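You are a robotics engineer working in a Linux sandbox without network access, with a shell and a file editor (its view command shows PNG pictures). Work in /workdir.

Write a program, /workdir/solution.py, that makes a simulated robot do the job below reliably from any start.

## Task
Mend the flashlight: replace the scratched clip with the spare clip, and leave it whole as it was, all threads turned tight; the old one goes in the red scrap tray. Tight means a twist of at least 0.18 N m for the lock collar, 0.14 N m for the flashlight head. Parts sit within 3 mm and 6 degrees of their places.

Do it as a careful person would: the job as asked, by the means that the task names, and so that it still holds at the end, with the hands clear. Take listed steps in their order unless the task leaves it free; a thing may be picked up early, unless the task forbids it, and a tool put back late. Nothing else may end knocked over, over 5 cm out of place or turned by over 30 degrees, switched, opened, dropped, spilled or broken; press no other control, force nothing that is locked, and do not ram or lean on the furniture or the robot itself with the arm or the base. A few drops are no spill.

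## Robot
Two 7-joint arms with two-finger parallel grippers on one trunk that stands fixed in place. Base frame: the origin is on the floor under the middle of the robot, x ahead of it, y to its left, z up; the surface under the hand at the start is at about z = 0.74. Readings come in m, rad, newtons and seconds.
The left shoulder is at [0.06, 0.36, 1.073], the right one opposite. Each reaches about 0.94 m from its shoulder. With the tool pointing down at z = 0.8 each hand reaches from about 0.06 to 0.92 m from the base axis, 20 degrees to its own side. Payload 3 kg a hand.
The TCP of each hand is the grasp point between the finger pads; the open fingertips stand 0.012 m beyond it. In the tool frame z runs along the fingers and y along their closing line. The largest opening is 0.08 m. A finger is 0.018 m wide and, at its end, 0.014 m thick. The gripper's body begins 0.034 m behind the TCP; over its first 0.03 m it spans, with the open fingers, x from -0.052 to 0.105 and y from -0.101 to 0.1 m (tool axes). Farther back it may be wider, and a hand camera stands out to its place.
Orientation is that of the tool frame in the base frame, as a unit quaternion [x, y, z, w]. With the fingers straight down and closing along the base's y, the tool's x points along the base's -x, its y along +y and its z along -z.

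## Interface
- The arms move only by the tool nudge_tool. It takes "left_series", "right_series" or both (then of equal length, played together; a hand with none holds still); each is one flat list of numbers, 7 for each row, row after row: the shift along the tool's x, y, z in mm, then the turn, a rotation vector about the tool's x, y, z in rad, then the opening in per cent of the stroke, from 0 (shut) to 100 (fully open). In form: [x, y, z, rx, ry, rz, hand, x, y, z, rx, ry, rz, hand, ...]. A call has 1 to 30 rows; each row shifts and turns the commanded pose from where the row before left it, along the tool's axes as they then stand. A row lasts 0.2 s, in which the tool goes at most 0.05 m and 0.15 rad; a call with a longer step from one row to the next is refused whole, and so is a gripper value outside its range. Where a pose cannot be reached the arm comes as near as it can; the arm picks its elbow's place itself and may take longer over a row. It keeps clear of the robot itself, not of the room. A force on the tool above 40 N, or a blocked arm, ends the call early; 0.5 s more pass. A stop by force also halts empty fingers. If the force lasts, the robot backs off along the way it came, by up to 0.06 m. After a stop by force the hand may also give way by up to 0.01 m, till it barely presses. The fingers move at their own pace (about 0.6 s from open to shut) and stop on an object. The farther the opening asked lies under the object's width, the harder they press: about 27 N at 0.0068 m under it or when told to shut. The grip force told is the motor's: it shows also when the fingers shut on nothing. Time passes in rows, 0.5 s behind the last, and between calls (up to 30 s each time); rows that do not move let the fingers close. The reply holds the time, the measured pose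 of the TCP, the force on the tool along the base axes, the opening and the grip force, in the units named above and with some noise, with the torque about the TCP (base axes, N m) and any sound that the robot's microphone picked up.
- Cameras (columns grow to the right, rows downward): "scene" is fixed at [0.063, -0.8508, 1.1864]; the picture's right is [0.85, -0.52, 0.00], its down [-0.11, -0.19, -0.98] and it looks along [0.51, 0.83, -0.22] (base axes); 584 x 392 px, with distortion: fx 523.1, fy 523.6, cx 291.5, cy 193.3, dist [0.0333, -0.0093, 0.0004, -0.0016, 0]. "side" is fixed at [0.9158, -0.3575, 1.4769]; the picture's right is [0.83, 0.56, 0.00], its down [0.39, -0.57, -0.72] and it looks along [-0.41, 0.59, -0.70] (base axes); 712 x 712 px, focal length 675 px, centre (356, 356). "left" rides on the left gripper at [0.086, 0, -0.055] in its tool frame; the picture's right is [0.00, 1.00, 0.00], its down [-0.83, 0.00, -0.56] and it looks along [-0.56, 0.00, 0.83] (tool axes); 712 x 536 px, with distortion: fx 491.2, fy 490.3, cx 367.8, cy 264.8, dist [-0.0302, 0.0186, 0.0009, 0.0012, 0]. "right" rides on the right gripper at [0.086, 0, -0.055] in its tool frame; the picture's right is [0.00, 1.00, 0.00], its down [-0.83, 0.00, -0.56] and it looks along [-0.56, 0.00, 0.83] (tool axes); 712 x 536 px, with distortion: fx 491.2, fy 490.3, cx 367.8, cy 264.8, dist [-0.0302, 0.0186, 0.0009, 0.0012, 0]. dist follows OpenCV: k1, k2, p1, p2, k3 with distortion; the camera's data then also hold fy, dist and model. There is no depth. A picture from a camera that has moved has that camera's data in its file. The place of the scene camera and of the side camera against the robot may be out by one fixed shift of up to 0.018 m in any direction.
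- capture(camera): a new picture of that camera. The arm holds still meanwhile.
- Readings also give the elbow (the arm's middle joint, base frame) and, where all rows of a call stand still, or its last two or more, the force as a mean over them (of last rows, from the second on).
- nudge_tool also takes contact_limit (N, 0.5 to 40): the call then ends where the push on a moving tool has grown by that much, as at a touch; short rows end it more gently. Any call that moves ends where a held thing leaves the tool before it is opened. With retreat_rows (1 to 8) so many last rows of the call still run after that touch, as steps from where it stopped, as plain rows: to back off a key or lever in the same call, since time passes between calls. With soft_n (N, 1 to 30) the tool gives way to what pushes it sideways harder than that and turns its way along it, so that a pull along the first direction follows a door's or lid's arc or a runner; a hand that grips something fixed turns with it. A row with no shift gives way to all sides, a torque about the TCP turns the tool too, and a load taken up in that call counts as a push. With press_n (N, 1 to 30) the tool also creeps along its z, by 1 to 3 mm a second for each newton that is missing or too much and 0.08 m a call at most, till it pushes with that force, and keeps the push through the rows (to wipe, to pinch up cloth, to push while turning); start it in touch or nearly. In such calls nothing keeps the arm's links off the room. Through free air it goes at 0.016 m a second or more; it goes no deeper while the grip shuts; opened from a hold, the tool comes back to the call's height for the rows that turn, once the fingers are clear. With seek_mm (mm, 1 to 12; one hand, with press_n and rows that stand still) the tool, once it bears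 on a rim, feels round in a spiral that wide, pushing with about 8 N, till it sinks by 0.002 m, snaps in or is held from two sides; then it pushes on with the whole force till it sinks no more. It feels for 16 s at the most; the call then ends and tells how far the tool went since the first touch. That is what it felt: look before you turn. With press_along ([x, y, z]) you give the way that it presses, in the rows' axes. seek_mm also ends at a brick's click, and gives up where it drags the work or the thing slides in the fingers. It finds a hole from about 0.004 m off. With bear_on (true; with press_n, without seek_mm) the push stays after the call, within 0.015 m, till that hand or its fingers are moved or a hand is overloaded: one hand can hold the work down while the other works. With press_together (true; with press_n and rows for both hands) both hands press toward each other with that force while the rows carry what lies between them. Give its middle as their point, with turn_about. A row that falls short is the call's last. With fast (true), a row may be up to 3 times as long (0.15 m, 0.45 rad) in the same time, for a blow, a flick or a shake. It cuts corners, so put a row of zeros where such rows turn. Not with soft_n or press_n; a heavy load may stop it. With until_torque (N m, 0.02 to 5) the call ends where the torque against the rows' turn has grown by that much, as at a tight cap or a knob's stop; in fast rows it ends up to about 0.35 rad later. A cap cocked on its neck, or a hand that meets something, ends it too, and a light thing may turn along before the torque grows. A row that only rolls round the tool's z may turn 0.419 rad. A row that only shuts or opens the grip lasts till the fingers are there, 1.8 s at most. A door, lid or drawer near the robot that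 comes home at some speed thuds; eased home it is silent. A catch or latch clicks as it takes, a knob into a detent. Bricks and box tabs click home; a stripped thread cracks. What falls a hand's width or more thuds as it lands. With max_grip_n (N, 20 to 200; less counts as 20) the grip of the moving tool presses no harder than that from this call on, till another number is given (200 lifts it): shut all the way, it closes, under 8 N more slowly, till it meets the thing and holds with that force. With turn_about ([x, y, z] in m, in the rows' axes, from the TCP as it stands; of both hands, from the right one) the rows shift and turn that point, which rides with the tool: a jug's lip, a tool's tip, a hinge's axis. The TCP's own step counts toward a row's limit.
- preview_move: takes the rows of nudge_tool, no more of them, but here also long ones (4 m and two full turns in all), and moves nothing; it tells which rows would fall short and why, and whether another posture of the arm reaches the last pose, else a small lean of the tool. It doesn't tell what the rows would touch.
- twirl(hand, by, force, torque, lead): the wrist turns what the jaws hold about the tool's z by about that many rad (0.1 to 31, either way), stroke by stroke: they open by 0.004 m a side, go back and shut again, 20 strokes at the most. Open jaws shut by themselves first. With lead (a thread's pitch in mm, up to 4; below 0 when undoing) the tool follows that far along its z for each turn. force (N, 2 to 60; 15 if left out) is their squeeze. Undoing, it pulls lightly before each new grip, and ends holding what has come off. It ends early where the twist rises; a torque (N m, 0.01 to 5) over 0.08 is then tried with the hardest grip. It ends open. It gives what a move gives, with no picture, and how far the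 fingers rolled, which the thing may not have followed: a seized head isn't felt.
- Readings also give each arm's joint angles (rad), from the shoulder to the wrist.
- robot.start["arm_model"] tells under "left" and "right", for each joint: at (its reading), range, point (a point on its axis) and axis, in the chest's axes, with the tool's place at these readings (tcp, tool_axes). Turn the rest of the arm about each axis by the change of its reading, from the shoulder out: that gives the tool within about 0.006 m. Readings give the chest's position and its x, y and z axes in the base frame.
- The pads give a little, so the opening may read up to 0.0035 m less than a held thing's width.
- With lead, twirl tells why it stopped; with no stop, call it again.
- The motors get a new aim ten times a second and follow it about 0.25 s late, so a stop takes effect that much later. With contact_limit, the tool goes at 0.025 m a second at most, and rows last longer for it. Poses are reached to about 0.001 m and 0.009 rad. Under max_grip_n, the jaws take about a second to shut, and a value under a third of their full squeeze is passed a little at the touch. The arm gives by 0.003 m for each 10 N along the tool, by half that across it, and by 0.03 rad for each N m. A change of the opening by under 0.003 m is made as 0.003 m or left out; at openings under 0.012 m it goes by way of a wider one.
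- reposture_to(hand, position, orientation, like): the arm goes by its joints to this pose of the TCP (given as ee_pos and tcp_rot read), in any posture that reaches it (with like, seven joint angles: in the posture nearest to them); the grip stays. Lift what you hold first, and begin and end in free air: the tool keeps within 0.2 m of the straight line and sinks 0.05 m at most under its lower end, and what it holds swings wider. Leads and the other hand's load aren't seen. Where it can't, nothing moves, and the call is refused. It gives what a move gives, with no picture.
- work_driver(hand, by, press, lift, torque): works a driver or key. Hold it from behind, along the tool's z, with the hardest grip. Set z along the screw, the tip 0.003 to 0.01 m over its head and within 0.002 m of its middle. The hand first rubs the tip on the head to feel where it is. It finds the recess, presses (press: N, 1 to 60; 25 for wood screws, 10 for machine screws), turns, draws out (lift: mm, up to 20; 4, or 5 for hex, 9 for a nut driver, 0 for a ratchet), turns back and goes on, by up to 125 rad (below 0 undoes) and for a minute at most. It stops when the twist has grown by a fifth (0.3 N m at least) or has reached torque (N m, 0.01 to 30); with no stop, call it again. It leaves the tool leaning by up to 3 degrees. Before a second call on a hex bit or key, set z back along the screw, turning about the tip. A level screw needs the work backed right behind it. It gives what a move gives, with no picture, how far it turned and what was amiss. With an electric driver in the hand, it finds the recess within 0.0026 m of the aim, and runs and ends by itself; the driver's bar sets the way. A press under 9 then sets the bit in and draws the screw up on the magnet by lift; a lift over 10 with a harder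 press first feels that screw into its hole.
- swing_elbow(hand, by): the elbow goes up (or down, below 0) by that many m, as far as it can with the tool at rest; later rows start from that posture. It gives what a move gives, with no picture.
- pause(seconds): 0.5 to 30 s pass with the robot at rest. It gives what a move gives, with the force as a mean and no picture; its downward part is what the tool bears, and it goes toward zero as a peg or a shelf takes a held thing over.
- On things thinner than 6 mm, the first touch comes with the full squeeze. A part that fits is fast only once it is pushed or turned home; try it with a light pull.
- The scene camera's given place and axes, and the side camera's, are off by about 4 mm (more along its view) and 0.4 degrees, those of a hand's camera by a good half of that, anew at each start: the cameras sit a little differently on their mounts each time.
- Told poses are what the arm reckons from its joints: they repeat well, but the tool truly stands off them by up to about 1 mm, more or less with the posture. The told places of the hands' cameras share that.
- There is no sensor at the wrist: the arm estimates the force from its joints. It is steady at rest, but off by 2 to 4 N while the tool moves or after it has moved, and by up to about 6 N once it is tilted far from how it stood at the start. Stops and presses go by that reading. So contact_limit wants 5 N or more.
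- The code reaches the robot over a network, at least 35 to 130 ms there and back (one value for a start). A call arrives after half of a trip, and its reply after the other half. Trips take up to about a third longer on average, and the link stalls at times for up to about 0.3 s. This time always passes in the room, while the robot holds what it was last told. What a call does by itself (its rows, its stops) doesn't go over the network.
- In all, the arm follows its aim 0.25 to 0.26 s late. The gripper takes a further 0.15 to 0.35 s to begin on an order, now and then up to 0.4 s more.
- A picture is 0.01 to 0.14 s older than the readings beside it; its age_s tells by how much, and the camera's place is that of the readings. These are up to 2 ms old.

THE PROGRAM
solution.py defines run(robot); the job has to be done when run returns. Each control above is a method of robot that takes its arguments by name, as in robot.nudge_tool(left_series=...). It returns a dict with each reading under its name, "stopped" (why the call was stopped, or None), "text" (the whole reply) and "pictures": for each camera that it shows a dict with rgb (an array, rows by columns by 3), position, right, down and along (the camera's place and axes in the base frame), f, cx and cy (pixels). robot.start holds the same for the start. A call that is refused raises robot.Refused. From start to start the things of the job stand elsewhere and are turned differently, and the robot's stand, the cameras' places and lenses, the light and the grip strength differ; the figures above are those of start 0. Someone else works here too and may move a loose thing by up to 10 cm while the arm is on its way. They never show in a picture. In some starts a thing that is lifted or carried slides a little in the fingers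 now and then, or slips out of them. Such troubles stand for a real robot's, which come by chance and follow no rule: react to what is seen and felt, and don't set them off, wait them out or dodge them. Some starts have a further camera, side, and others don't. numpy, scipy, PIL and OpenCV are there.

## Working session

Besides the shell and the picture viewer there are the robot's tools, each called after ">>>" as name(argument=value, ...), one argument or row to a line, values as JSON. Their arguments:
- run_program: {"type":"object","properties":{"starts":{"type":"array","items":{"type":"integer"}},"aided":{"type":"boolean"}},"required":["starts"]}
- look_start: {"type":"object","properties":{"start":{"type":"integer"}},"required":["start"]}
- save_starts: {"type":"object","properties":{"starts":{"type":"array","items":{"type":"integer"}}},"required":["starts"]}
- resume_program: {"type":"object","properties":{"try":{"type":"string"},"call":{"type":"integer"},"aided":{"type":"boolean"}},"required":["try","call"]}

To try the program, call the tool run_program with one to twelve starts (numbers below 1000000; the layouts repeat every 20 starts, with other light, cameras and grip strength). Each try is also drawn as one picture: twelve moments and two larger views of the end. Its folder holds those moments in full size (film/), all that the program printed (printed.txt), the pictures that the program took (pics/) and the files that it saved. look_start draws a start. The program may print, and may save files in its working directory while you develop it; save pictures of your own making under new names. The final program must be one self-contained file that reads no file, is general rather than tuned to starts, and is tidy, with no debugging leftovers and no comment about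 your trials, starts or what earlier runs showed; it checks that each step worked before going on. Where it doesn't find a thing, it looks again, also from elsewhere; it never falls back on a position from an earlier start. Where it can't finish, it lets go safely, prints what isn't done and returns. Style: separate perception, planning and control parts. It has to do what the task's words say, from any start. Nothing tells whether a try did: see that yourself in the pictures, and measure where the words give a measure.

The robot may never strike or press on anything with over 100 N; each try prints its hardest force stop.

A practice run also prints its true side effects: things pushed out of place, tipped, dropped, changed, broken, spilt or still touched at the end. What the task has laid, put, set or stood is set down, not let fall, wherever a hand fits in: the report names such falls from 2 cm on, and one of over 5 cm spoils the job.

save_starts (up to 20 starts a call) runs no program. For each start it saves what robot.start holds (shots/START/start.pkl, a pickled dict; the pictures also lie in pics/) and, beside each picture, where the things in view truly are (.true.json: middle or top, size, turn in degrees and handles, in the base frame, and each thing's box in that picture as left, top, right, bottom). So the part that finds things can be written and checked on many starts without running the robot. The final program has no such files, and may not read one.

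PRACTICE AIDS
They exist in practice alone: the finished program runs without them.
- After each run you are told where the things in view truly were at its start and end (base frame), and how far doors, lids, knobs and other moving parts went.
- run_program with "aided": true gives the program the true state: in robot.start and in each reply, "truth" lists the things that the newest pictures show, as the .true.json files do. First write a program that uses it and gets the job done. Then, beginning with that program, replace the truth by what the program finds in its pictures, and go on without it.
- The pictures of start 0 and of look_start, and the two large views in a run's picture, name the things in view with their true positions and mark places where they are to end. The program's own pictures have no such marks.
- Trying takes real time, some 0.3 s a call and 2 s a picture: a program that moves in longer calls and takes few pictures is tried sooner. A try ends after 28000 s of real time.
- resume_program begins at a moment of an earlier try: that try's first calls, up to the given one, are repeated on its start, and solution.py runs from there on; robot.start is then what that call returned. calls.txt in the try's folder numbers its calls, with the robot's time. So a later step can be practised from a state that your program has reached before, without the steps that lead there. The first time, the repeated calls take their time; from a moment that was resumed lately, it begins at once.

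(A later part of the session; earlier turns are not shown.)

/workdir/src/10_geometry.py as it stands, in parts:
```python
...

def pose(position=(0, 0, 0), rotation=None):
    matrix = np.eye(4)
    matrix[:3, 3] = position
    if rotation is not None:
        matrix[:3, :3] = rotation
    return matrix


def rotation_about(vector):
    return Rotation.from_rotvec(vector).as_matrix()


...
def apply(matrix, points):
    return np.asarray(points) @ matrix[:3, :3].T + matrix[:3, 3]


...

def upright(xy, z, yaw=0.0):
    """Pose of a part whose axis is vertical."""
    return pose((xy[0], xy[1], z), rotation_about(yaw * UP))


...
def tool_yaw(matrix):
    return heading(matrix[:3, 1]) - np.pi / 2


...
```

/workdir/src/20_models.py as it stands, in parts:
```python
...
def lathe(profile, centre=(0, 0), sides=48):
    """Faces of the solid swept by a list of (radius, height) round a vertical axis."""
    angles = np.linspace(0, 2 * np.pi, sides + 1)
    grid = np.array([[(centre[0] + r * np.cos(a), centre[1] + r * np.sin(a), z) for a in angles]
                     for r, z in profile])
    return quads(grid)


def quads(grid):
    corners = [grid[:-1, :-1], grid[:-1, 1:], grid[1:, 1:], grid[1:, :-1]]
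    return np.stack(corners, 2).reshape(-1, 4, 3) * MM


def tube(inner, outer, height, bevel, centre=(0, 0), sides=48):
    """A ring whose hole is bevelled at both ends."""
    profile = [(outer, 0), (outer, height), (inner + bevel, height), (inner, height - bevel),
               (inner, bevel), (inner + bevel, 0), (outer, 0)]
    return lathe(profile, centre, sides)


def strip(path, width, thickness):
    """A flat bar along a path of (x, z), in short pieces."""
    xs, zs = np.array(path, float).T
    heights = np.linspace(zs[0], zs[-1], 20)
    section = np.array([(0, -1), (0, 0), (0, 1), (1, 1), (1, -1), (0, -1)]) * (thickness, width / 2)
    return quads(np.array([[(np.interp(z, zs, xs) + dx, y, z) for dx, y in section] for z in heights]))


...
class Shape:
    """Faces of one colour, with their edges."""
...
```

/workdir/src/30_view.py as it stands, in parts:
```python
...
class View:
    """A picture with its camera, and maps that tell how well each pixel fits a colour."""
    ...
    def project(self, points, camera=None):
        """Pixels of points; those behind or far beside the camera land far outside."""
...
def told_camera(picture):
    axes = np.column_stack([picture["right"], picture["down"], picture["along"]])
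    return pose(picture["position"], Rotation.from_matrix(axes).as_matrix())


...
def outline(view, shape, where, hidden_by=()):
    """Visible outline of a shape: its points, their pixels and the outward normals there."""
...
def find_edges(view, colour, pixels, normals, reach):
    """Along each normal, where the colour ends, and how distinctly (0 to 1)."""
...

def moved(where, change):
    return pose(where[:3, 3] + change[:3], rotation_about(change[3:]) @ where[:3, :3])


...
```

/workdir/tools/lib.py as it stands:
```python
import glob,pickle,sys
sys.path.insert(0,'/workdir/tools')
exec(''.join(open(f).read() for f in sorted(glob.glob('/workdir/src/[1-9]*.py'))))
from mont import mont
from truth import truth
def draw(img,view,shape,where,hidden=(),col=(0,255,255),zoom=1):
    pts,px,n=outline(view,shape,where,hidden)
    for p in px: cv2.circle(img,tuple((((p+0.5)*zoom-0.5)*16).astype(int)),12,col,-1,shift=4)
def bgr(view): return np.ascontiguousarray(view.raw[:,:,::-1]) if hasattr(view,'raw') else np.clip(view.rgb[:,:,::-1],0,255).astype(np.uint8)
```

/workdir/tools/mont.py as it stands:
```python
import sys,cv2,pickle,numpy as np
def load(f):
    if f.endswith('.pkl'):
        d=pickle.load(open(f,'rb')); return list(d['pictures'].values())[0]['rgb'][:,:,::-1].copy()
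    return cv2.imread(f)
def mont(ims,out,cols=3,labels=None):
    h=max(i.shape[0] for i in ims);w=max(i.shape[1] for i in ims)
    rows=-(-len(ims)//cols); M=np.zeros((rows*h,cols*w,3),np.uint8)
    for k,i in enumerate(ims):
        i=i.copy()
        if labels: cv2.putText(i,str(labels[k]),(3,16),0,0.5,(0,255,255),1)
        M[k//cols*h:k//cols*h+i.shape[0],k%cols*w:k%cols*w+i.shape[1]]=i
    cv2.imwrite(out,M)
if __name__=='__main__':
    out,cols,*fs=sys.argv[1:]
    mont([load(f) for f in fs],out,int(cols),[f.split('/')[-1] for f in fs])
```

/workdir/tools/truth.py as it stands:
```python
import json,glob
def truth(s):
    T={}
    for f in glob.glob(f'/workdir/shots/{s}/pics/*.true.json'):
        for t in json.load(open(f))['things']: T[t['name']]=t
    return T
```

View /workdir/start0/pics/000_side.png

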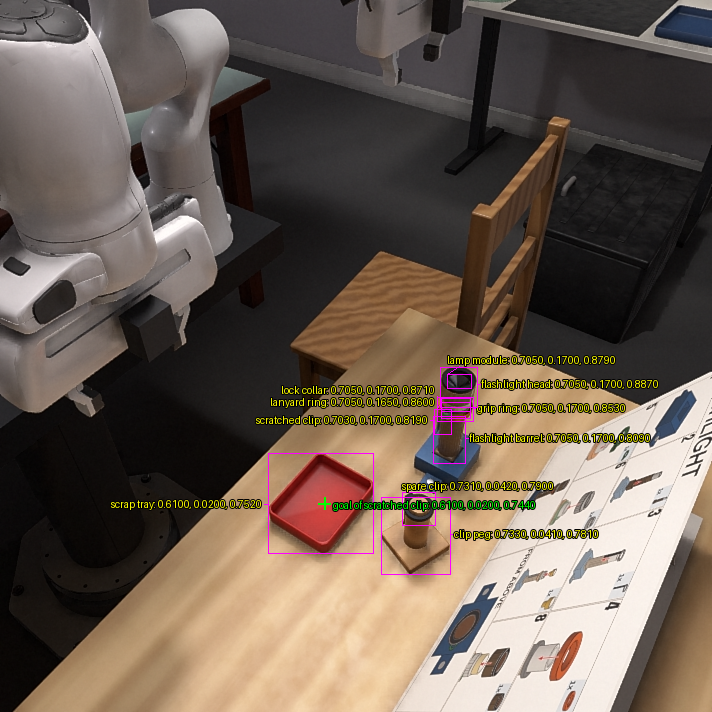

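```bash
cd /workdir; python3 -c "
import sys; sys.path.insert(0,'tools')
from truth import truth
for n,t in truth(0).items(): print(n,{k:v for k,v in t.items() if k not in ('name','box')})
"; ls runs; ls runs/00[3678]_start0; nproc
```

```text
flashlight barrel {'centre': [0.705, 0.17, 0.809], 'size': [0.03, 0.03, 0.126], 'yaw': -90.0, 'tilt': 0, 'foot_top_z': [0.746, 0.872]}
spare clip {'centre': [0.731, 0.042, 0.79], 'size': [0.035, 0.037, 0.06], 'yaw': -112.0, 'tilt': 0, 'foot_top_z': [0.76, 0.82]}
grip ring {'centre': [0.705, 0.17, 0.853], 'size': [0.043, 0.041, 0.008], 'yaw': -90.0, 'tilt': 0, 'foot_top_z': [0.849, 0.857]}
lanyard ring {'centre': [0.705, 0.165, 0.86], 'size': [0.045, 0.033, 0.006], 'yaw': -90.0, 'tilt': 0, 'foot_top_z': [0.857, 0.863]}
lamp module {'centre': [0.705, 0.17, 0.879], 'size': [0.03, 0.03, 0.03], 'yaw': -90.0, 'tilt': 0, 'foot_top_z': [0.864, 0.894]}
lock collar {'centre': [0.705, 0.17, 0.871], 'size': [0.036, 0.034, 0.017], 'yaw': -90.0, 'tilt': 0, 'foot_top_z': [0.863, 0.88]}
flashlight head {'centre': [0.705, 0.17, 0.887], 'size': [0.041, 0.039, 0.027], 'yaw': -90.0, 'tilt': 0, 'foot_top_z': [0.874, 0.901]}
scratched clip {'centre': [0.703, 0.17, 0.819], 'size': [0.035, 0.037, 0.06], 'yaw': -90.0, 'tilt': 0, 'foot_top_z': [0.789, 0.849]}
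red scrap tray {'top': [0.61, 0.02, 0.744], 'size': [0.104, 0.084], 'yaw': -90.0}
scrap tray {'centre': [0.61, 0.02, 0.752], 'size': [0.11, 0.09, 0.025], 'yaw': -90.0, 'tilt': 0, 'foot_top_z': [0.74, 0.765]}
clip peg {'centre': [0.733, 0.041, 0.781], 'size': [0.06, 0.06, 0.083], 'yaw': -112.0, 'tilt': 0, 'foot_top_z': [0.74, 0.823]}
plinth {'centre': [0.83, -0.225, 0.754], 'size': [0.036, 0.036, 0.028], 'yaw': -97.0, 'tilt': 0, 'foot_top_z': [0.74, 0.768]}
002_start3
003_start0
004_start0
005_start0
005_start1
005_start2
005_start20
005_start4
005_start40
005_start5
005_start6
006_start0
007_start0
008_start0
009_start0
010_start0
011_start0
runs/003_start0:
calls.txt
film
film.png
peg1.pkl
pics
printed.txt
side1.pkl
solution.py
top1.pkl
top2.pkl
top3.pkl
top4.pkl

runs/006_start0:
calls.txt
film
film.png
off1.pkl
open0.pkl
open90.pkl
parked.pkl
pics
printed.txt
solution.py
tw.pkl

runs/007_start0:
c0.pkl
c1.pkl
c2.pkl
c3.pkl
c4.pkl
calls.txt
film
film.png
g0.pkl
g1.pkl
g2.pkl
g3.pkl
g4.pkl
o0.pkl
o1.pkl
o2.pkl
o4.pkl
pics
printed.txt
solution.py

runs/008_start0:
calls.txt
film
film.png
pics
printed.txt
r0.pkl
r1.pkl
r2.pkl
r3.pkl
s0.pkl
s1.pkl
s2.pkl
s3.pkl
s4.pkl
s5.pkl
s6.pkl
solution.py
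t0.pkl
t1.pkl
t2.pkl
u0.pkl
u1.pkl
2
```

```bash
cd /workdir; python3 tools/mont.py view/a.png 3 runs/003_start0/top1.pkl runs/003_start0/top3.pkl runs/007_start0/g0.pkl runs/007_start0/g2.pkl runs/007_start0/o2.pkl runs/008_start0/s1.pkl; python3 - <<'E'
import pickle,glob,numpy as np
exec(open('/workdir/tools/lib.py').read())
for f in sorted(glob.glob('runs/00[3678]_start0/*.pkl')):
    d=pickle.load(open(f,'rb'))
    R=Rotation.from_quat(d['left_tcp_rot']).as_matrix()
    print(f[5:],np.round(np.array(d['left_ee_pos'])*1000,1),round(np.degrees(tool_yaw(pose((0,0,0),R)))),round(np.degrees(np.arccos(-R[2,2]))),d['left_finger_gap'],list(d['pictures']))
E
```

```text
003_start0/peg1.pkl [733.7  40.  859.8] 0 0 0.08 ['left']
003_start0/side1.pkl [644.4 169.9 880.1] 0 34 0.08 ['left']
003_start0/top1.pkl [704.9 170.7 960. ] 0 0 0.08 ['left']
003_start0/top2.pkl [705.3 169.3 929.2] 0 0 0.08 ['left']
003_start0/top3.pkl [705.3 170.1 930.2] 46 0 0.08 ['left']
003_start0/top4.pkl [704.9 170.4 960.6] 90 0 0.08 ['left']
006_start0/off1.pkl [704.7 169.8 930.6] 0 0 0.0389 ['left']
006_start0/open0.pkl [703.8 170.4 899.3] 0 0 0.0798 ['left']
006_start0/open90.pkl [704.1 171.3 898.9] -270 0 0.0798 ['left']
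006_start0/parked.pkl [684.7 289.6 817.5] 0 0 0.0798 ['left']<stdin>:6: RuntimeWarning: invalid value encountered in arccos
Traceback (most recent call last):
  File "<stdin>", line 6, in <module>
ValueError: cannot convert float NaN to integer
```

View /workdir/view/a.png

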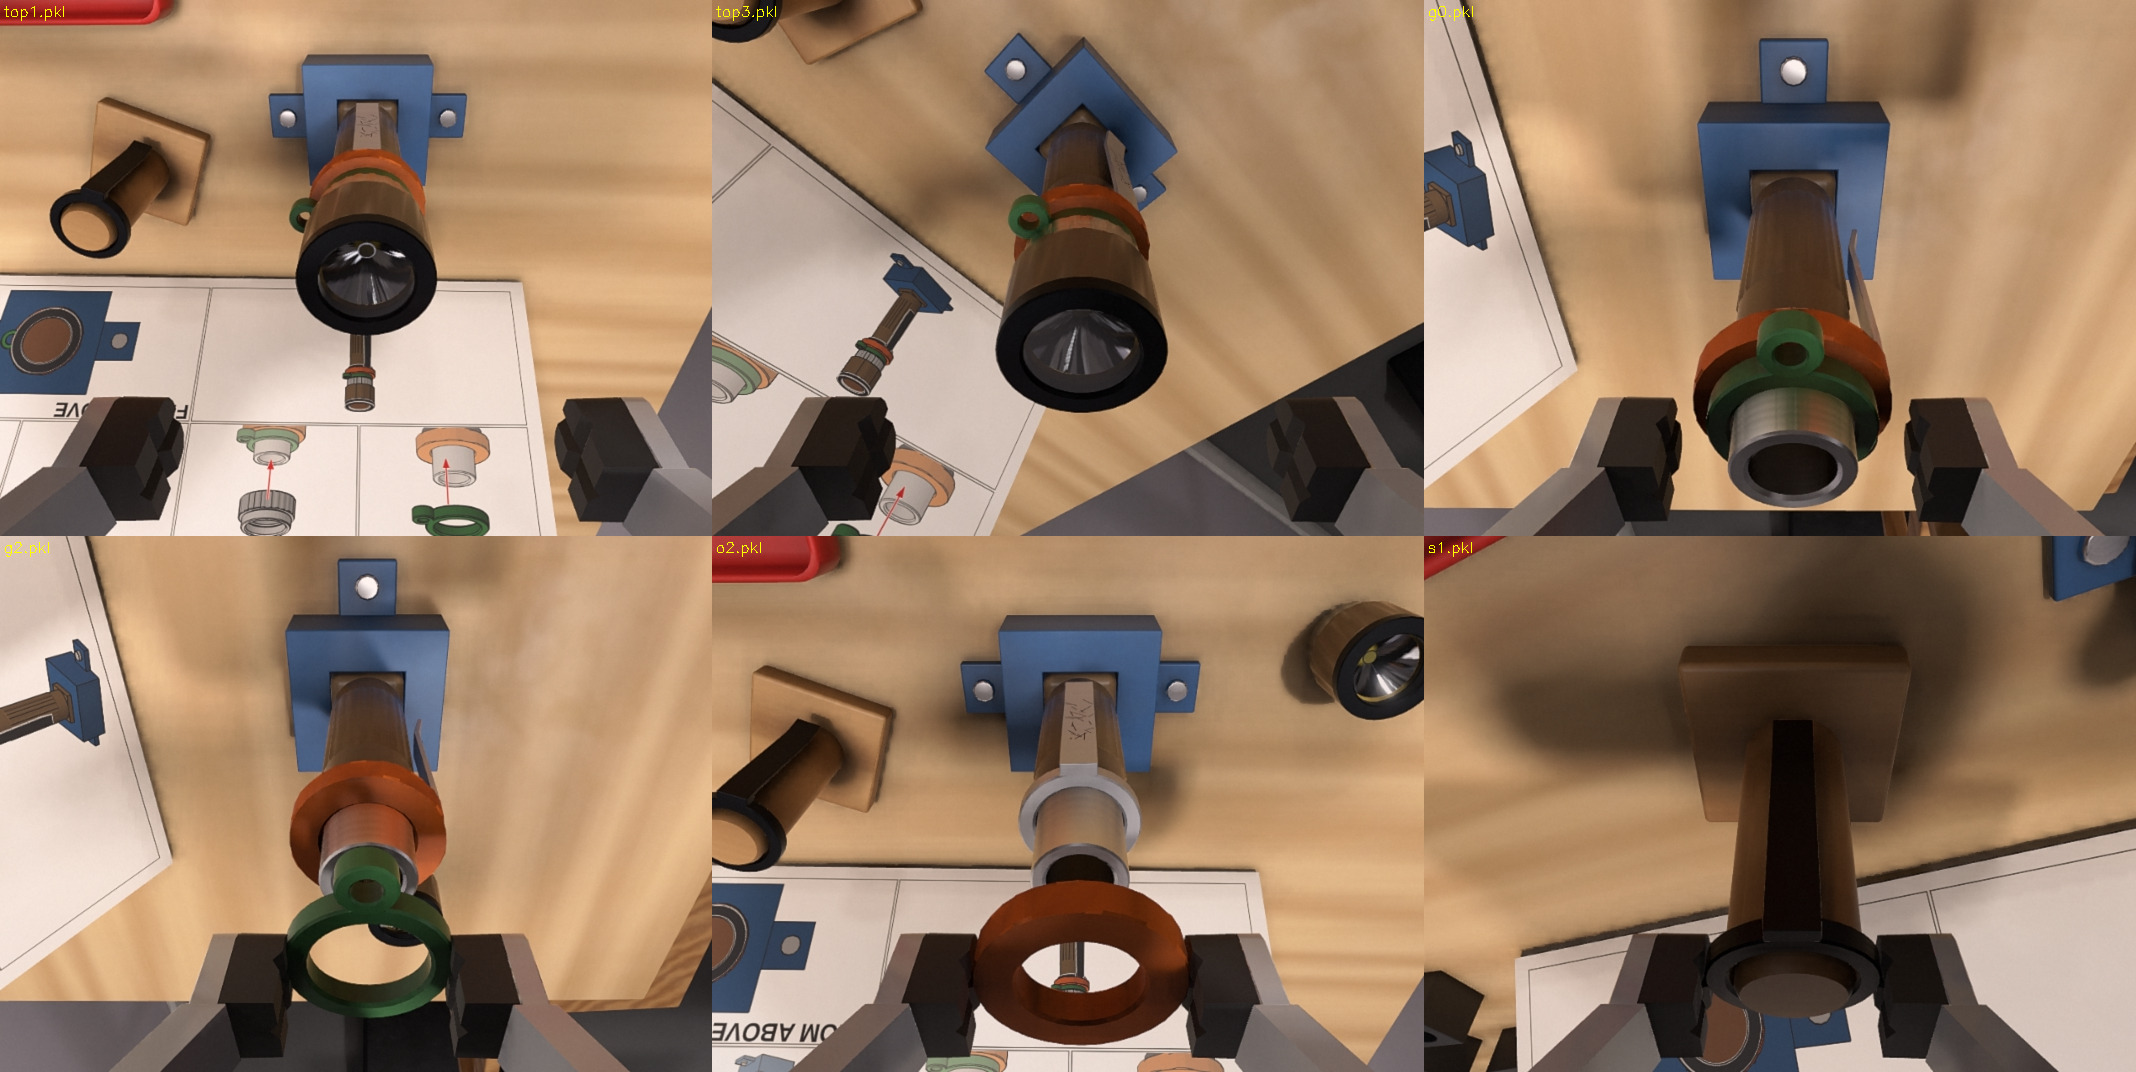

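```bash
cd /workdir; cat > tools/crop.py <<'E'
import sys; sys.path.insert(0,'/workdir/tools')
from mont import *
def crop(f,cx,cy,half,out=520,gamma=0.6):
    im=load(f) if isinstance(f,str) else f
    M=np.array([[out/2/half,0,out/2-cx*out/2/half],[0,out/2/half,out/2-cy*out/2/half]])
    c=cv2.warpAffine(im,M,(out,out),flags=cv2.INTER_CUBIC)
    return (255*(c/255.)**gamma).astype(np.uint8)
E
python3 - <<'E'
exec(open('/workdir/tools/crop.py').read())
mont([crop('runs/003_start0/top3.pkl',368,310,125),crop('runs/007_start0/g0.pkl',368,410,115),crop('runs/007_start0/o2.pkl',368,420,125),crop('runs/008_start0/s1.pkl',368,410,115),crop('runs/007_start0/g2.pkl',368,400,115),crop('runs/006_start0/off1.pkl',368,400,135)],'view/a.png',3)
E
```

```text
(no output)
```

View /workdir/view/a.png

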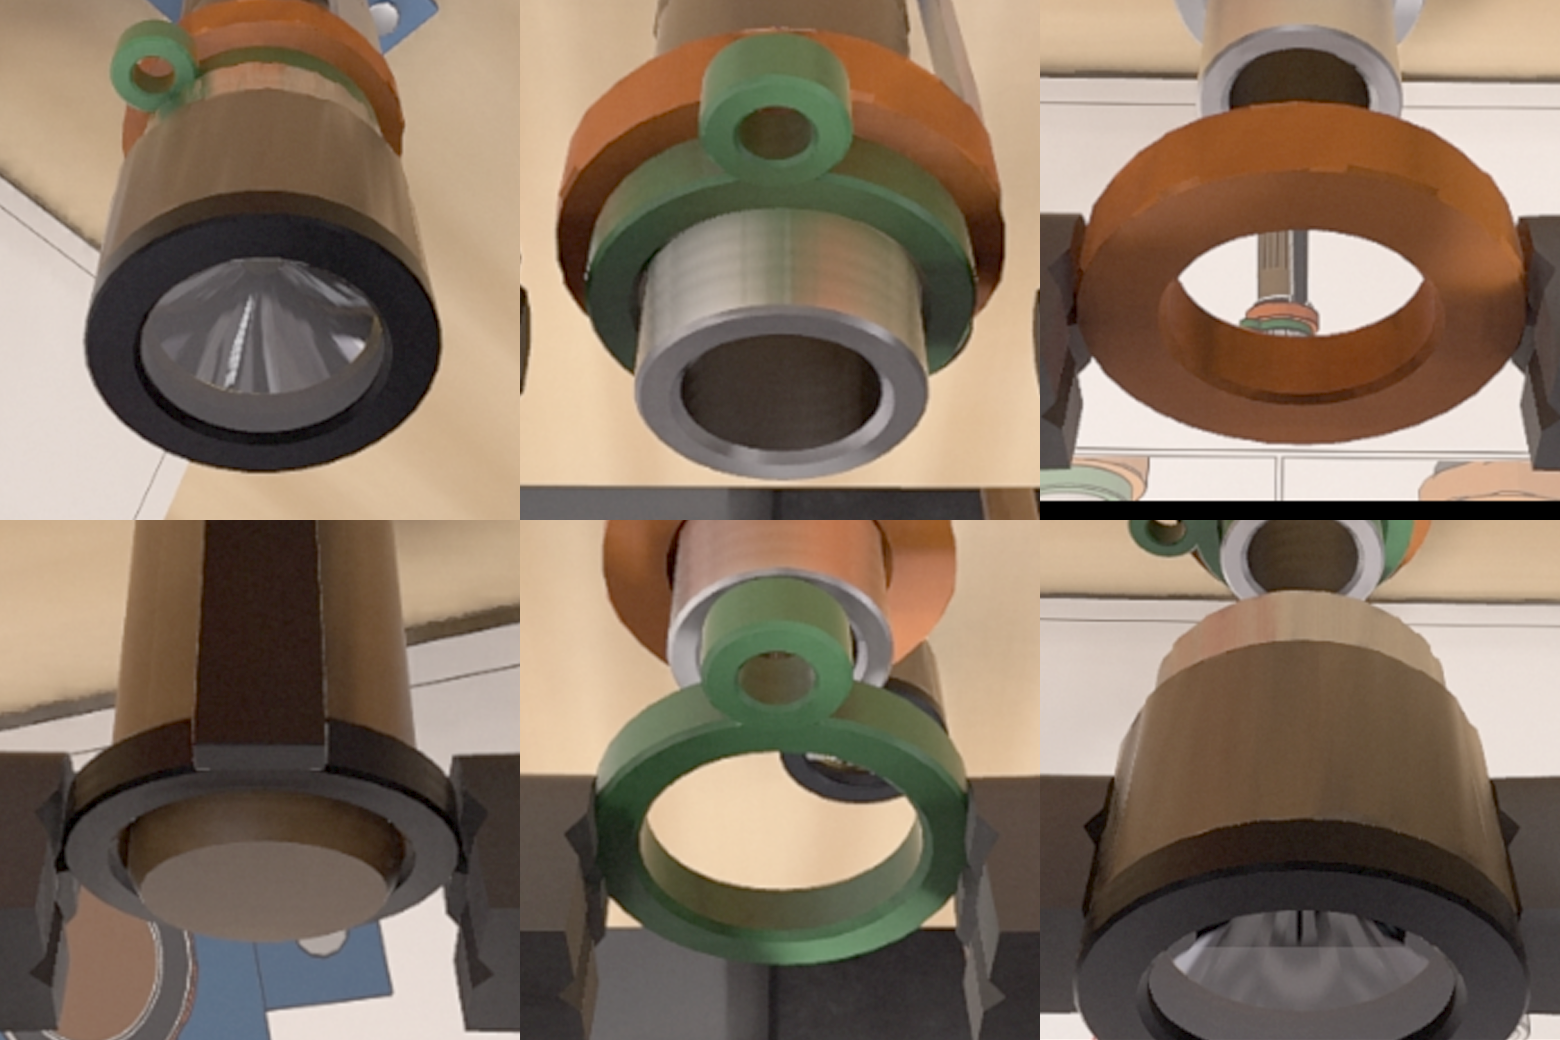

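```bash
cd /workdir; python3 - <<'E'
s=open('src/30_view.py').read()
i=s.index('def moved(')
s=s[:i]+'''def adjust(sightings, count, reach):
    """Numbers, of about unit size, that lay outlines on the edges in the pictures.

    Each sighting is (view, shape, place, hidden_by), where place gives the shape's pose for a set
    of numbers. Also returns the share of the outlines that then lies on an edge.
    """
    numbers, support = np.zeros(count), 0.0
    for search in (reach, reach, reach / 2, max(reach / 4, 3), 3):
        slopes, offsets, strengths = [], [], []
        for view, shape, place, hidden_by in sightings:
            points, pixels, normals = outline(view, shape, place(numbers), hidden_by)
            if len(points) == 0:
                continue
            offset, strength = find_edges(view, shape.colour, pixels, normals, search)
            here, *nudged = [view.project(apply(place(numbers + step), points))
                             for step in np.vstack([np.zeros(count), 0.01 * np.eye(count)])]
            slopes.append(((np.array(nudged) - here) * normals).sum(2).T / 0.01)
            offsets.append(offset + ((pixels - here) * normals).sum(1))
            strengths.append(strength)
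        if sum(map(len, offsets)) < 10:
            return np.zeros(count), 0.0
        slope, offset, strength = np.vstack(slopes), np.hstack(offsets), np.hstack(strengths)
        step = np.zeros(count)
        for width in np.geomspace(search, max(search / 6, 0.7), 8):
            weight = strength / (1 + ((offset - slope @ step) / width) ** 2) ** 2 / 4
            step = np.linalg.solve(slope.T @ (weight[:, None] * slope) + np.eye(count),
                                   slope.T @ (weight * offset) - numbers)
        numbers = numbers + step
        support = float(np.mean((np.abs(offset - slope @ step) < 1.5) & (strength > 0.15)))
    return numbers, support


def fit_pose(view, shape, guess, spread, hidden_by=(), reach=12):
    """Pose of a shape near guess, and its support; spread bounds three shifts and three turns."""

    def place(numbers):
        return moved(guess, numbers * spread)

    numbers, support = adjust([(view, shape, place, hidden_by)], 6, reach)
    return place(numbers), support
'''
open('src/30_view.py','w').write(s)
g=open('src/10_geometry.py').read()
g=g.replace('''def upright(''','''def moved(matrix, change):
    """A pose shifted by three numbers and turned about its own origin by three more."""
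    return pose(matrix[:3, 3] + change[:3], rotation_about(change[3:]) @ matrix[:3, :3])


def upright(''')
open('src/10_geometry.py','w').write(g)
E
cat >> tools/lib.py <<'E'
from crop import crop
MOUNT=pose((0.086,0,-0.055),Rotation.from_matrix(np.column_stack([(0,1,0),(-0.8269,0,-0.5623),(-0.5623,0,0.8269)])).as_matrix())
I4=np.eye(4)
def V(f,side='left',fix=I4):
    d=pickle.load(open(f if f.endswith('pkl') else f'/workdir/runs/{f}.pkl','rb')); p=d['pictures'][side]
    tool=pose(d[side+'_ee_pos'],told_camera(p)[:3,:3]@MOUNT[:3,:3].T)
    v=View(p,tool@MOUNT@fix,tool,d[side+'_finger_gap']); v.raw=p['rgb']; v.d=d; return v
def overlay(v,items,half=120,centre=None,out=520):
    c=v.project(items[0][1][None,:3,3])[0] if centre is None else np.array(centre,float)
    im=crop(bgr(v),c[0],c[1],half,out); k=out/2/half
    for it in items:
        pts,px,n=outline(v,it[0],it[1],it[2] if len(it)>2 else ())
        for p in px: cv2.circle(im,tuple((((p-c)*k+out/2)*16).astype(int)),16,(0,255,255),-1,shift=4)
    return im
E
python3 - <<'E'
exec(open('/workdir/tools/lib.py').read())
for f in sorted(glob.glob('runs/00[3678]_start0/*.pkl')):
  try:
    v=V(f); p=v.d['pictures']['left']
    print(f[5:-4].replace('_start0',''),np.round(v.tool[:3,3]*1000,1),round(np.degrees(tool_yaw(v.tool))),round(np.degrees(np.arccos(min(1,-v.tool[2,2])))),v.gap,((np.array(p['position'])-v.camera[:3,3])*1000).round(1),end=' | ')
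  except Exception as e: print(f,e)
E
```

```text
003/peg1 [733.7  40.  859.8] 0 0 0.08 [ 0.9 -0.5 -0.4] | 003/side1 [644.4 169.9 880.1] 0 35 0.08 [ 0.7 -0.6 -0.5] | 003/top1 [704.9 170.7 960. ] 0 0 0.08 [ 0.7 -0.4 -0.7] | 003/top2 [705.3 169.3 929.2] 0 0 0.08 [ 0.9 -0.6 -0.4] | 003/top3 [705.3 170.1 930.2] 46 0 0.08 [ 0.6 -0.6 -0.8] | 003/top4 [704.9 170.4 960.6] 90 0 0.08 [ 0.6 -0.1 -0.9] | 006/off1 [704.7 169.8 930.6] 0 0 0.0389 [ 0.4 -0.6 -1.2] | 006/open0 [703.8 170.4 899.3] 0 0 0.0798 [ 0.9 -0.3 -0.4] | 006/open90 [704.1 171.3 898.9] -270 0 0.0798 [ 0.1 -0.6 -0.8] | 006/parked [684.7 289.6 817.5] 0 0 0.0798 [ 0.7 -0.2 -0.7] | 006/tw [704.7 169.7 900.5] -270 0 0.0389 [ 0.2 -0.  -0.5] | 007/c0 [705.2 169.  894.8] 0 0 0.0521 [ 0.6 -0.2 -0.8] | 007/c1 [705.3 169.8 852.1] 0 0 0.0341 [ 0.8 -0.3 -0.7] | 007/c2 [705.1 169.6 900.7] 0 0 0.0341 [ 0.9 -0.8 -0.8] | 007/c3 [705.4 168.6 945.1] 0 0 0.0341 [ 0.7 -0.1 -1.1] | 007/c4 [610.5  19.5 829.8] 0 0 0.0341 [ 0.8 -0.3 -0.4] | 007/g0 [704.9 170.3 870.8] 90 0 0.0478 [ 0.7 -0.1 -0.9] | 007/g1 [705.  169.9 871. ] 90 0 0.0325 [ 0.6 -0.2 -1. ] | 007/g2 [705.  170.3 904.7] 90 0 0.0325 [ 0.4 -0.3 -0.5] | 007/g3 [606.1 319.8 765.3] 90 0 0.0325 [ 0.2 -0.1 -0.9] | 007/g4 [605.2 320.1 799.6] 90 0 0.0475 [ 0.3  0.1 -0.9] | 007/o0 [704.5 170.4 894.3] 0 0 0.0595 [ 1.  -0.6 -0.8] | 007/o1 [704.7 169.6 861.1] 0 0 0.0421 [ 0.8 -0.6 -0.8] | 007/o2 [704.7 170.  905.1] 0 0 0.0421 [ 0.8 -0.4 -0.7] | 007/o4 [545.5 239.5 800.2] 0 0 0.0601 [ 0.4 -0.6 -1. ] | 008/r0 [704.5 171.  900. ] 0 0 0.0421 [ 0.6 -0.8 -1. ] | 008/r1 [704.5 170.2 900.1] 0 0 0.0562 [ 1.1 -0.9 -0.8] | 008/r2 [705.5 169.9 899.5] 90 0 0.0325 [ 0.  -0.5 -0.9] | 008/r3 [704.5 170.3 899.8] 90 0 0.0475 [ 0.7 -0.5 -0.7] | 008/s0 [732.2  41.7 859.9] -22 12 0.0521 [ 1.2 -0.5 -0.7] | 008/s1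 [732.2  41.5 824.7] -22 12 0.0341 [ 0.8 -0.5 -0.6] | 008/s2 [732.6  41.6 899.9] -22 12 0.0341 [ 0.8 -0.5 -0.7] | 008/s3 [704.4 169.5 949.9] 0 11 0.0341 [ 1.1 -0.4 -0.7] | 008/s4 [704.9 171.  894.8] 0 11 0.0341 [ 0.7 -0.5 -0.5] | 008/s5 [705.  170.3 853.5] 0 11 0.0341 [ 0.8 -0.4 -0.5] | 008/s6 [704.1 169.7 900. ] 0 0 0.0481 [ 1.3 -0.5 -0.2] | 008/t0 [629.2  19.8 820.9] 0 35 0.0341 [ 0.6 -0.6 -1. ] | 008/t1 [629.7  19.6 763.9] 0 34 0.0341 [ 0.8 -0.3 -1.1] | 008/t2 [629.3  20.2 803.4] 0 34 0.0481 [ 0.6  0.  -0.7] | 008/u0 [704.9 169.9 919.3] 90 0 0.0389 [ 0.7 -0.  -0.9] | 008/u1 [704.8 169.9 893.8] 90 0 0.0389 [ 0.5 -0.2 -0.6] | 
```

```bash
cd /workdir; cat > tools/t2.py <<'E'
exec(open('/workdir/tools/lib.py').read())
def block(xs,ys,zs):
    c=np.array([(xs[0],ys[0]),(xs[1],ys[0]),(xs[1],ys[1]),(xs[0],ys[1]),(xs[0],ys[0])],float)
    ring=np.vstack([np.linspace(c[i],c[i+1],10,endpoint=False) for i in range(4)]+[c[:1]])
    mid=np.tile(c[:4].mean(0),(len(ring),1))
    return quads(np.array([np.c_[r,np.full(len(r),z)] for r,z in [(mid,zs[0]),(ring,zs[0]),(ring,np.mean(zs)),(ring,zs[1]),(mid,zs[1])]]))
def VC(f,fix=I4):
    v=V(f); p=v.d['pictures']['left']; v.camera=told_camera(p)@fix; return v
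P0=dict(fh=32,fz=30,ew=12,el=52,ez=4,br=20.2,bz=34,nr=8.5,nz=-1,gr=21.1,lr=16.3,ey=22,er=6.2)
def shapes(p):
    return dict(fix=Shape('blue',block((-p['fh'],p['fh']),(-p['fh'],p['fh']),(0,p['fz'])),block((-p['ew'],p['ew']),(-p['el'],p['el']),(0,p['ez']))),
      bez=Shape('dark',lathe([(0,p['bz']),(p['br'],p['bz']),(p['br'],38),(0,38)])),
      bore=Shape('dark',lathe([(0,p['nz']),(p['nr'],p['nz'])])))
BODY=Shape('grey',lathe([(0,20),(21,20),(21,100),(23,109),(23,161),(0,161)]),lathe([(0,117),(7,117),(7,123),(0,123)],(0,-22)))
NECK=Shape('grey',lathe([(0,20),(21,20),(21,100),(23,109),(23,125),(0,132)]),lathe([(0,117),(7,117),(7,123),(0,123)],(0,-22)))
if __name__=='__main__':
    S=shapes(P0); F=upright((0.705,0.17),0.74)
    ims=[]
    for n in ['003_start0/top1','003_start0/top3','007_start0/o0']:
        v=VC(n); w,s=fit_pose(v,S['fix'],F,np.array([.005,.005,.005,0,0,.02]),[(BODY,F)],20); print(w[:3,3]*1000,s)
        ims.append(overlay(v,[(S['fix'],w,[(BODY,F)])],130))
    mont(ims,'view/a.png',3)
E
python3 tools/t2.py
```

```text
[701.68191745 170.239231   748.01033271] 0.5581395348837209
[706.26663975 166.41255064 747.30181927] 0.6292134831460674
[703.10338046 170.12334985 746.22532696] 0.47619047619047616
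```

View /workdir/view/a.png

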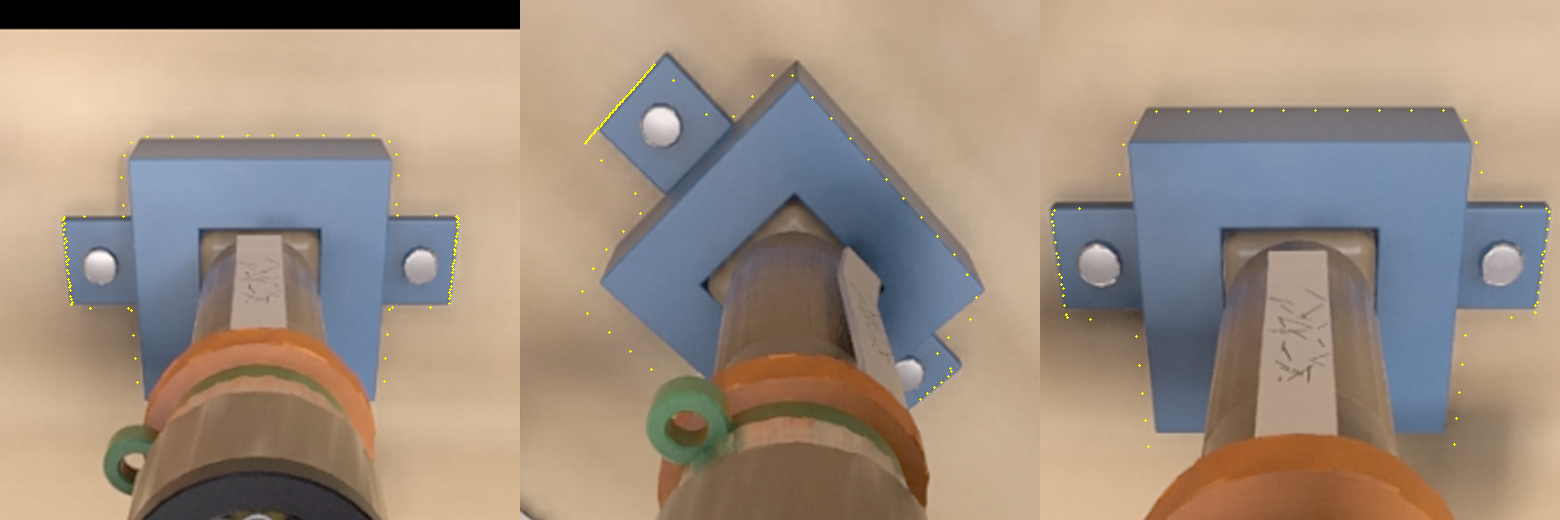

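```bash
cd /workdir; cat > tools/t3.py <<'E'
exec(open('/workdir/tools/t2.py').read().split("P0=")[0])
def plate(xs,ys,z,n=12):
    return quads(np.array([[(x,y,z) for y in np.linspace(*ys,n+1)] for x in np.linspace(*xs,n+1)]))
P=dict(fx=31,fy=31,fz=34,ew=13,el=54,ez=5,br=20.2,bz=34,nr=8.5,nz=-1,gr=21.1,gi=12.6,lr=16.3,li=12.6,ey=22,er=6.2,ei=3,cr=17.1,ci=12.6,lx=18,lw=10,ll=56)
def faces(p):
    return dict(fix=('blue',plate((-p['fx'],p['fx']),(-p['fy'],p['fy']),p['fz'])),
      ear=('blue',plate((-p['ew'],p['ew']),(-p['el'],p['el']),p['ez'])),
      bez=('dark',lathe([(0,p['bz']),(p['br'],p['bz']),(p['br'],38),(0,38)])),
      bore=('dark',lathe([(0,p['nz']),(p['nr'],p['nz'])])),
      grip=('orange',tube(p['gi'],p['gr'],8,1)),
      lan=('green',np.concatenate([tube(p['li'],p['lr'],6,1),tube(p['ei'],p['er'],6,0.01,(0,-p['ey']),20)])),
      spare=('dark',np.concatenate([tube(p['ci'],p['cr'],4,1),strip([(-p['lx'],-p['ll']),(-p['lx'],4)],p['lw'],1.5)])))
def mids(f): return ((f+np.roll(f,1,axis=1))/2).reshape(-1,3)
S_=lambda prof,*x: Shape('grey',lathe(prof),*x)
EYE=lathe([(0,117),(7,117),(7,123),(0,123)],(0,-22))
BLOCK=Shape('blue',block((-31,31),(-31,31),(0,34)))
BODY=S_([(0,30),(20,30),(20,108),(22,109),(22,161),(0,161)],EYE)
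STEM=S_([(0,30),(20,30),(20,108),(22,109),(22,123),(12,132),(0,132)],EYE)
NK=lambda z: S_([(0,z),(12.2,z),(12.2,132),(0,132)])
LAN=S_([(0,117),(16.5,117),(16.5,123),(0,123)],EYE)
PEG=S_([(0,80),(12,80),(12,83),(0,83)])
obs=[] # view, key, z, hidden, own-pose id
for n in ['top1','top2','top3','top4','side1']:
    v=VC('003_start0/'+n); obs+=[(v,'fix',.74,[BODY],'F'),(v,'ear',.74,[BODY,BLOCK],'F')]+([(v,'bez',.863,[],'A')] if n!='side1' else [])
for n in ['006_start0/open0','006_start0/open90','007_start0/g0','007_start0/o0','007_start0/c0']:
    v=VC(n); k='B' if '006' in n else 'C'+n[-2]; obs+=[(v,'fix',.74,[STEM],'F'),(v,'ear',.74,[STEM,BLOCK],'F')]
    if 'g0' not in n: obs+=[(v,'bore',.872,[],k)]
    if '006' in n: obs+=[(v,'lan',.857,[NK(123)],k),(v,'grip',.849,[NK(123),LAN],k)]
    if 'o0' in n: obs+=[(v,'grip',.849,[NK(117)],k)]
obs+=[(VC('007_start0/g4'),'lan',.74,[],'G'),(VC('007_start0/o4'),'grip',.74,[],'O'),(VC('006_start0/parked'),'bez',.74,[],'T')]
for n in ['003_start0/peg1','008_start0/s0','003_start0/top1']: obs+=[(VC(n),'spare',.816,[PEG],'S'+n[:3])]
G={k:np.array([.705,.17,0.]) for k in ['F','A','B','Co','Cc']}
G.update(G=np.array([.606,.32,0]),O=np.array([.5455,.2395,0]),T=np.array([.685,.29,0]),S003=np.array([.733,.041,-.384]),S008=np.array([.733,.041,-.384]))
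names=list(P); gk=list(G)
x=np.zeros(7+len(names)+3*len(gk))
sig=np.r_[.003,.003,.004,.005,.005,.005,.0007,[1.5]*len(names),np.tile([.003,.003,.05],len(gk))]
def unpack(x):
    y=x*sig; return moved(I4,y[:6]),y[6],{n:P[n]+y[7+i] for i,n in enumerate(names)},{k:G[k]+y[7+len(names)+3*i:][:3] for i,k in enumerate(gk)}
for v,*_ in obs: v.c0=getattr(v,'c0',v.camera)
for reach in [14,8,4,3,2]:
    fix,dz,p,g=unpack(x); Fc=faces(p); data=[]
    for v,key,z,hid,k in obs:
        v.camera=v.c0@fix; sh=Shape(*Fc[key]); w=upright(g[k],z+dz,g[k][2]); base=upright(g[k],.74+dz,g[k][2])
        pts,px,n=outline(v,sh,w,[(h,base) for h in hid]); off,st=find_edges(v,sh.colour,px,n,reach)
        m=mids(Fc[key][1]); idx=[np.argmin(((m-q)**2).sum(1)) for q in pts]
        data.append((idx,px+off[:,None]*n,n,st))
    def res(x,split=False):
        fix,dz,p,g=unpack(x); M={k:mids(f[1]) for k,f in faces(p).items()}
        r=[((v.project(apply(upright(g[k],z+dz,g[k][2]),M[key][idx]),v.c0@fix)-tg)*n).sum(1)*(np.sqrt(st) if not split else 1) for (v,key,z,hid,k),(idx,tg,n,st) in zip(obs,data)]
        return r if split else np.r_[np.concatenate(r),x*0.5]
    x=least_squares(res,x,loss='cauchy',f_scale=max(reach/6,.5),max_nfev=12).x
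fix,dz,p,g=unpack(x)
print('fix',(x[:7]*sig[:7]*1000).round(2)); print({k:round(v,2) for k,v in p.items()}); print({k:(v*[1000,1000,57.3]).round(1).tolist() for k,v in g.items()})
print([(o[1],len(r),round(float(np.median(abs(r))),2),round(float(np.mean(abs(r)<1)),2)) for o,r in zip(obs,res(x,True)) if len(r)])
np.save('view/fix0.npy',fix)
Fc=faces(p); ims=[]
for j in [2,15,16,17,18,-6,-5,-3,-2][1:]:
    v,key,z,hid,k=obs[j]; v.camera=v.c0@fix; base=upright(g[k],.74+dz,g[k][2])
    ims.append(overlay(v,[(Shape(*Fc[key]),upright(g[k],z+dz,g[k][2]),[(h,base) for h in hid])],115,out=400))
mont(ims,'view/a.png',4)
E
time python3 tools/t3.py
```

```text
fix [-0.26  0.76  0.   -3.07 -1.34 -0.36 -1.09]
{'fx': np.float64(32.09), 'fy': np.float64(32.08), 'fz': np.float64(25.23), 'ew': np.float64(11.92), 'el': np.float64(54.2), 'ez': np.float64(3.91), 'br': np.float64(20.4), 'bz': np.float64(33.19), 'nr': np.float64(8.49), 'nz': np.float64(-0.63), 'gr': np.float64(21.36), 'gi': np.float64(12.67), 'lr': np.float64(17.28), 'li': np.float64(12.8), 'ey': np.float64(21.51), 'er': np.float64(5.95), 'ei': np.float64(3.54), 'cr': np.float64(17.43), 'ci': np.float64(11.74), 'lx': np.float64(19.4), 'lw': np.float64(9.82), 'll': np.float64(56.07)}
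{'F': [705.7, 169.5, -0.0], 'A': [705.6, 169.2, -1.5], 'B': [705.6, 169.3, 1.0], 'Co': [705.7, 169.3, -13.4], 'Cc': [705.5, 169.4, -0.0], 'G': [606.5, 320.1, 1.0], 'O': [545.1, 239.3, -1.4], 'T': [685.2, 288.5, 0.5], 'S003': [732.7, 40.5, -23.6], 'S008': [734.0, 41.4, -21.0]}
[('fix', 35, 0.15, 0.89), ('ear', 32, 0.3, 0.97), ('bez', 58, 1.14, 0.4), ('fix', 36, 0.26, 0.89), ('ear', 32, 0.24, 1.0), ('bez', 56, 0.33, 0.84), ('fix', 34, 0.14, 0.91), ('ear', 28, 0.17, 0.93), ('bez', 56, 0.26, 0.86), ('fix', 34, 0.66, 0.71), ('ear', 16, 0.91, 0.69), ('bez', 58, 0.38, 0.84), ('fix', 38, 0.61, 0.61), ('ear', 32, 0.25, 1.0), ('fix', 38, 0.26, 0.87), ('ear', 32, 0.14, 1.0), ('bore', 48, 0.22, 1.0), ('lan', 84, 1.15, 0.45), ('grip', 34, 0.7, 0.74), ('fix', 37, 0.32, 0.92), ('ear', 16, 0.74, 1.0), ('bore', 48, 0.26, 0.92), ('lan', 94, 0.59, 0.61), ('grip', 35, 0.54, 0.91), ('fix', 38, 0.48, 0.97), ('ear', 16, 0.21, 1.0), ('fix', 38, 0.17, 0.89), ('ear', 32, 0.12, 1.0), ('bore', 48, 0.16, 1.0), ('grip', 51, 0.48, 0.75), ('fix', 38, 0.46, 0.92), ('ear', 32, 0.28, 1.0), ('bore', 48, 0.19, 1.0), ('lan', 169, 0.55, 0.57), ('grip', 119, 0.26, 0.92), ('bez', 57, 0.2, 0.88), ('spare', 102, 0.5, 0.82), ('spare', 196, 0.25, 0.95), ('spare', 97, 0.52, 0.7)]
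real	0m19.660s
user	0m24.597s
sys	0m0.415s
```

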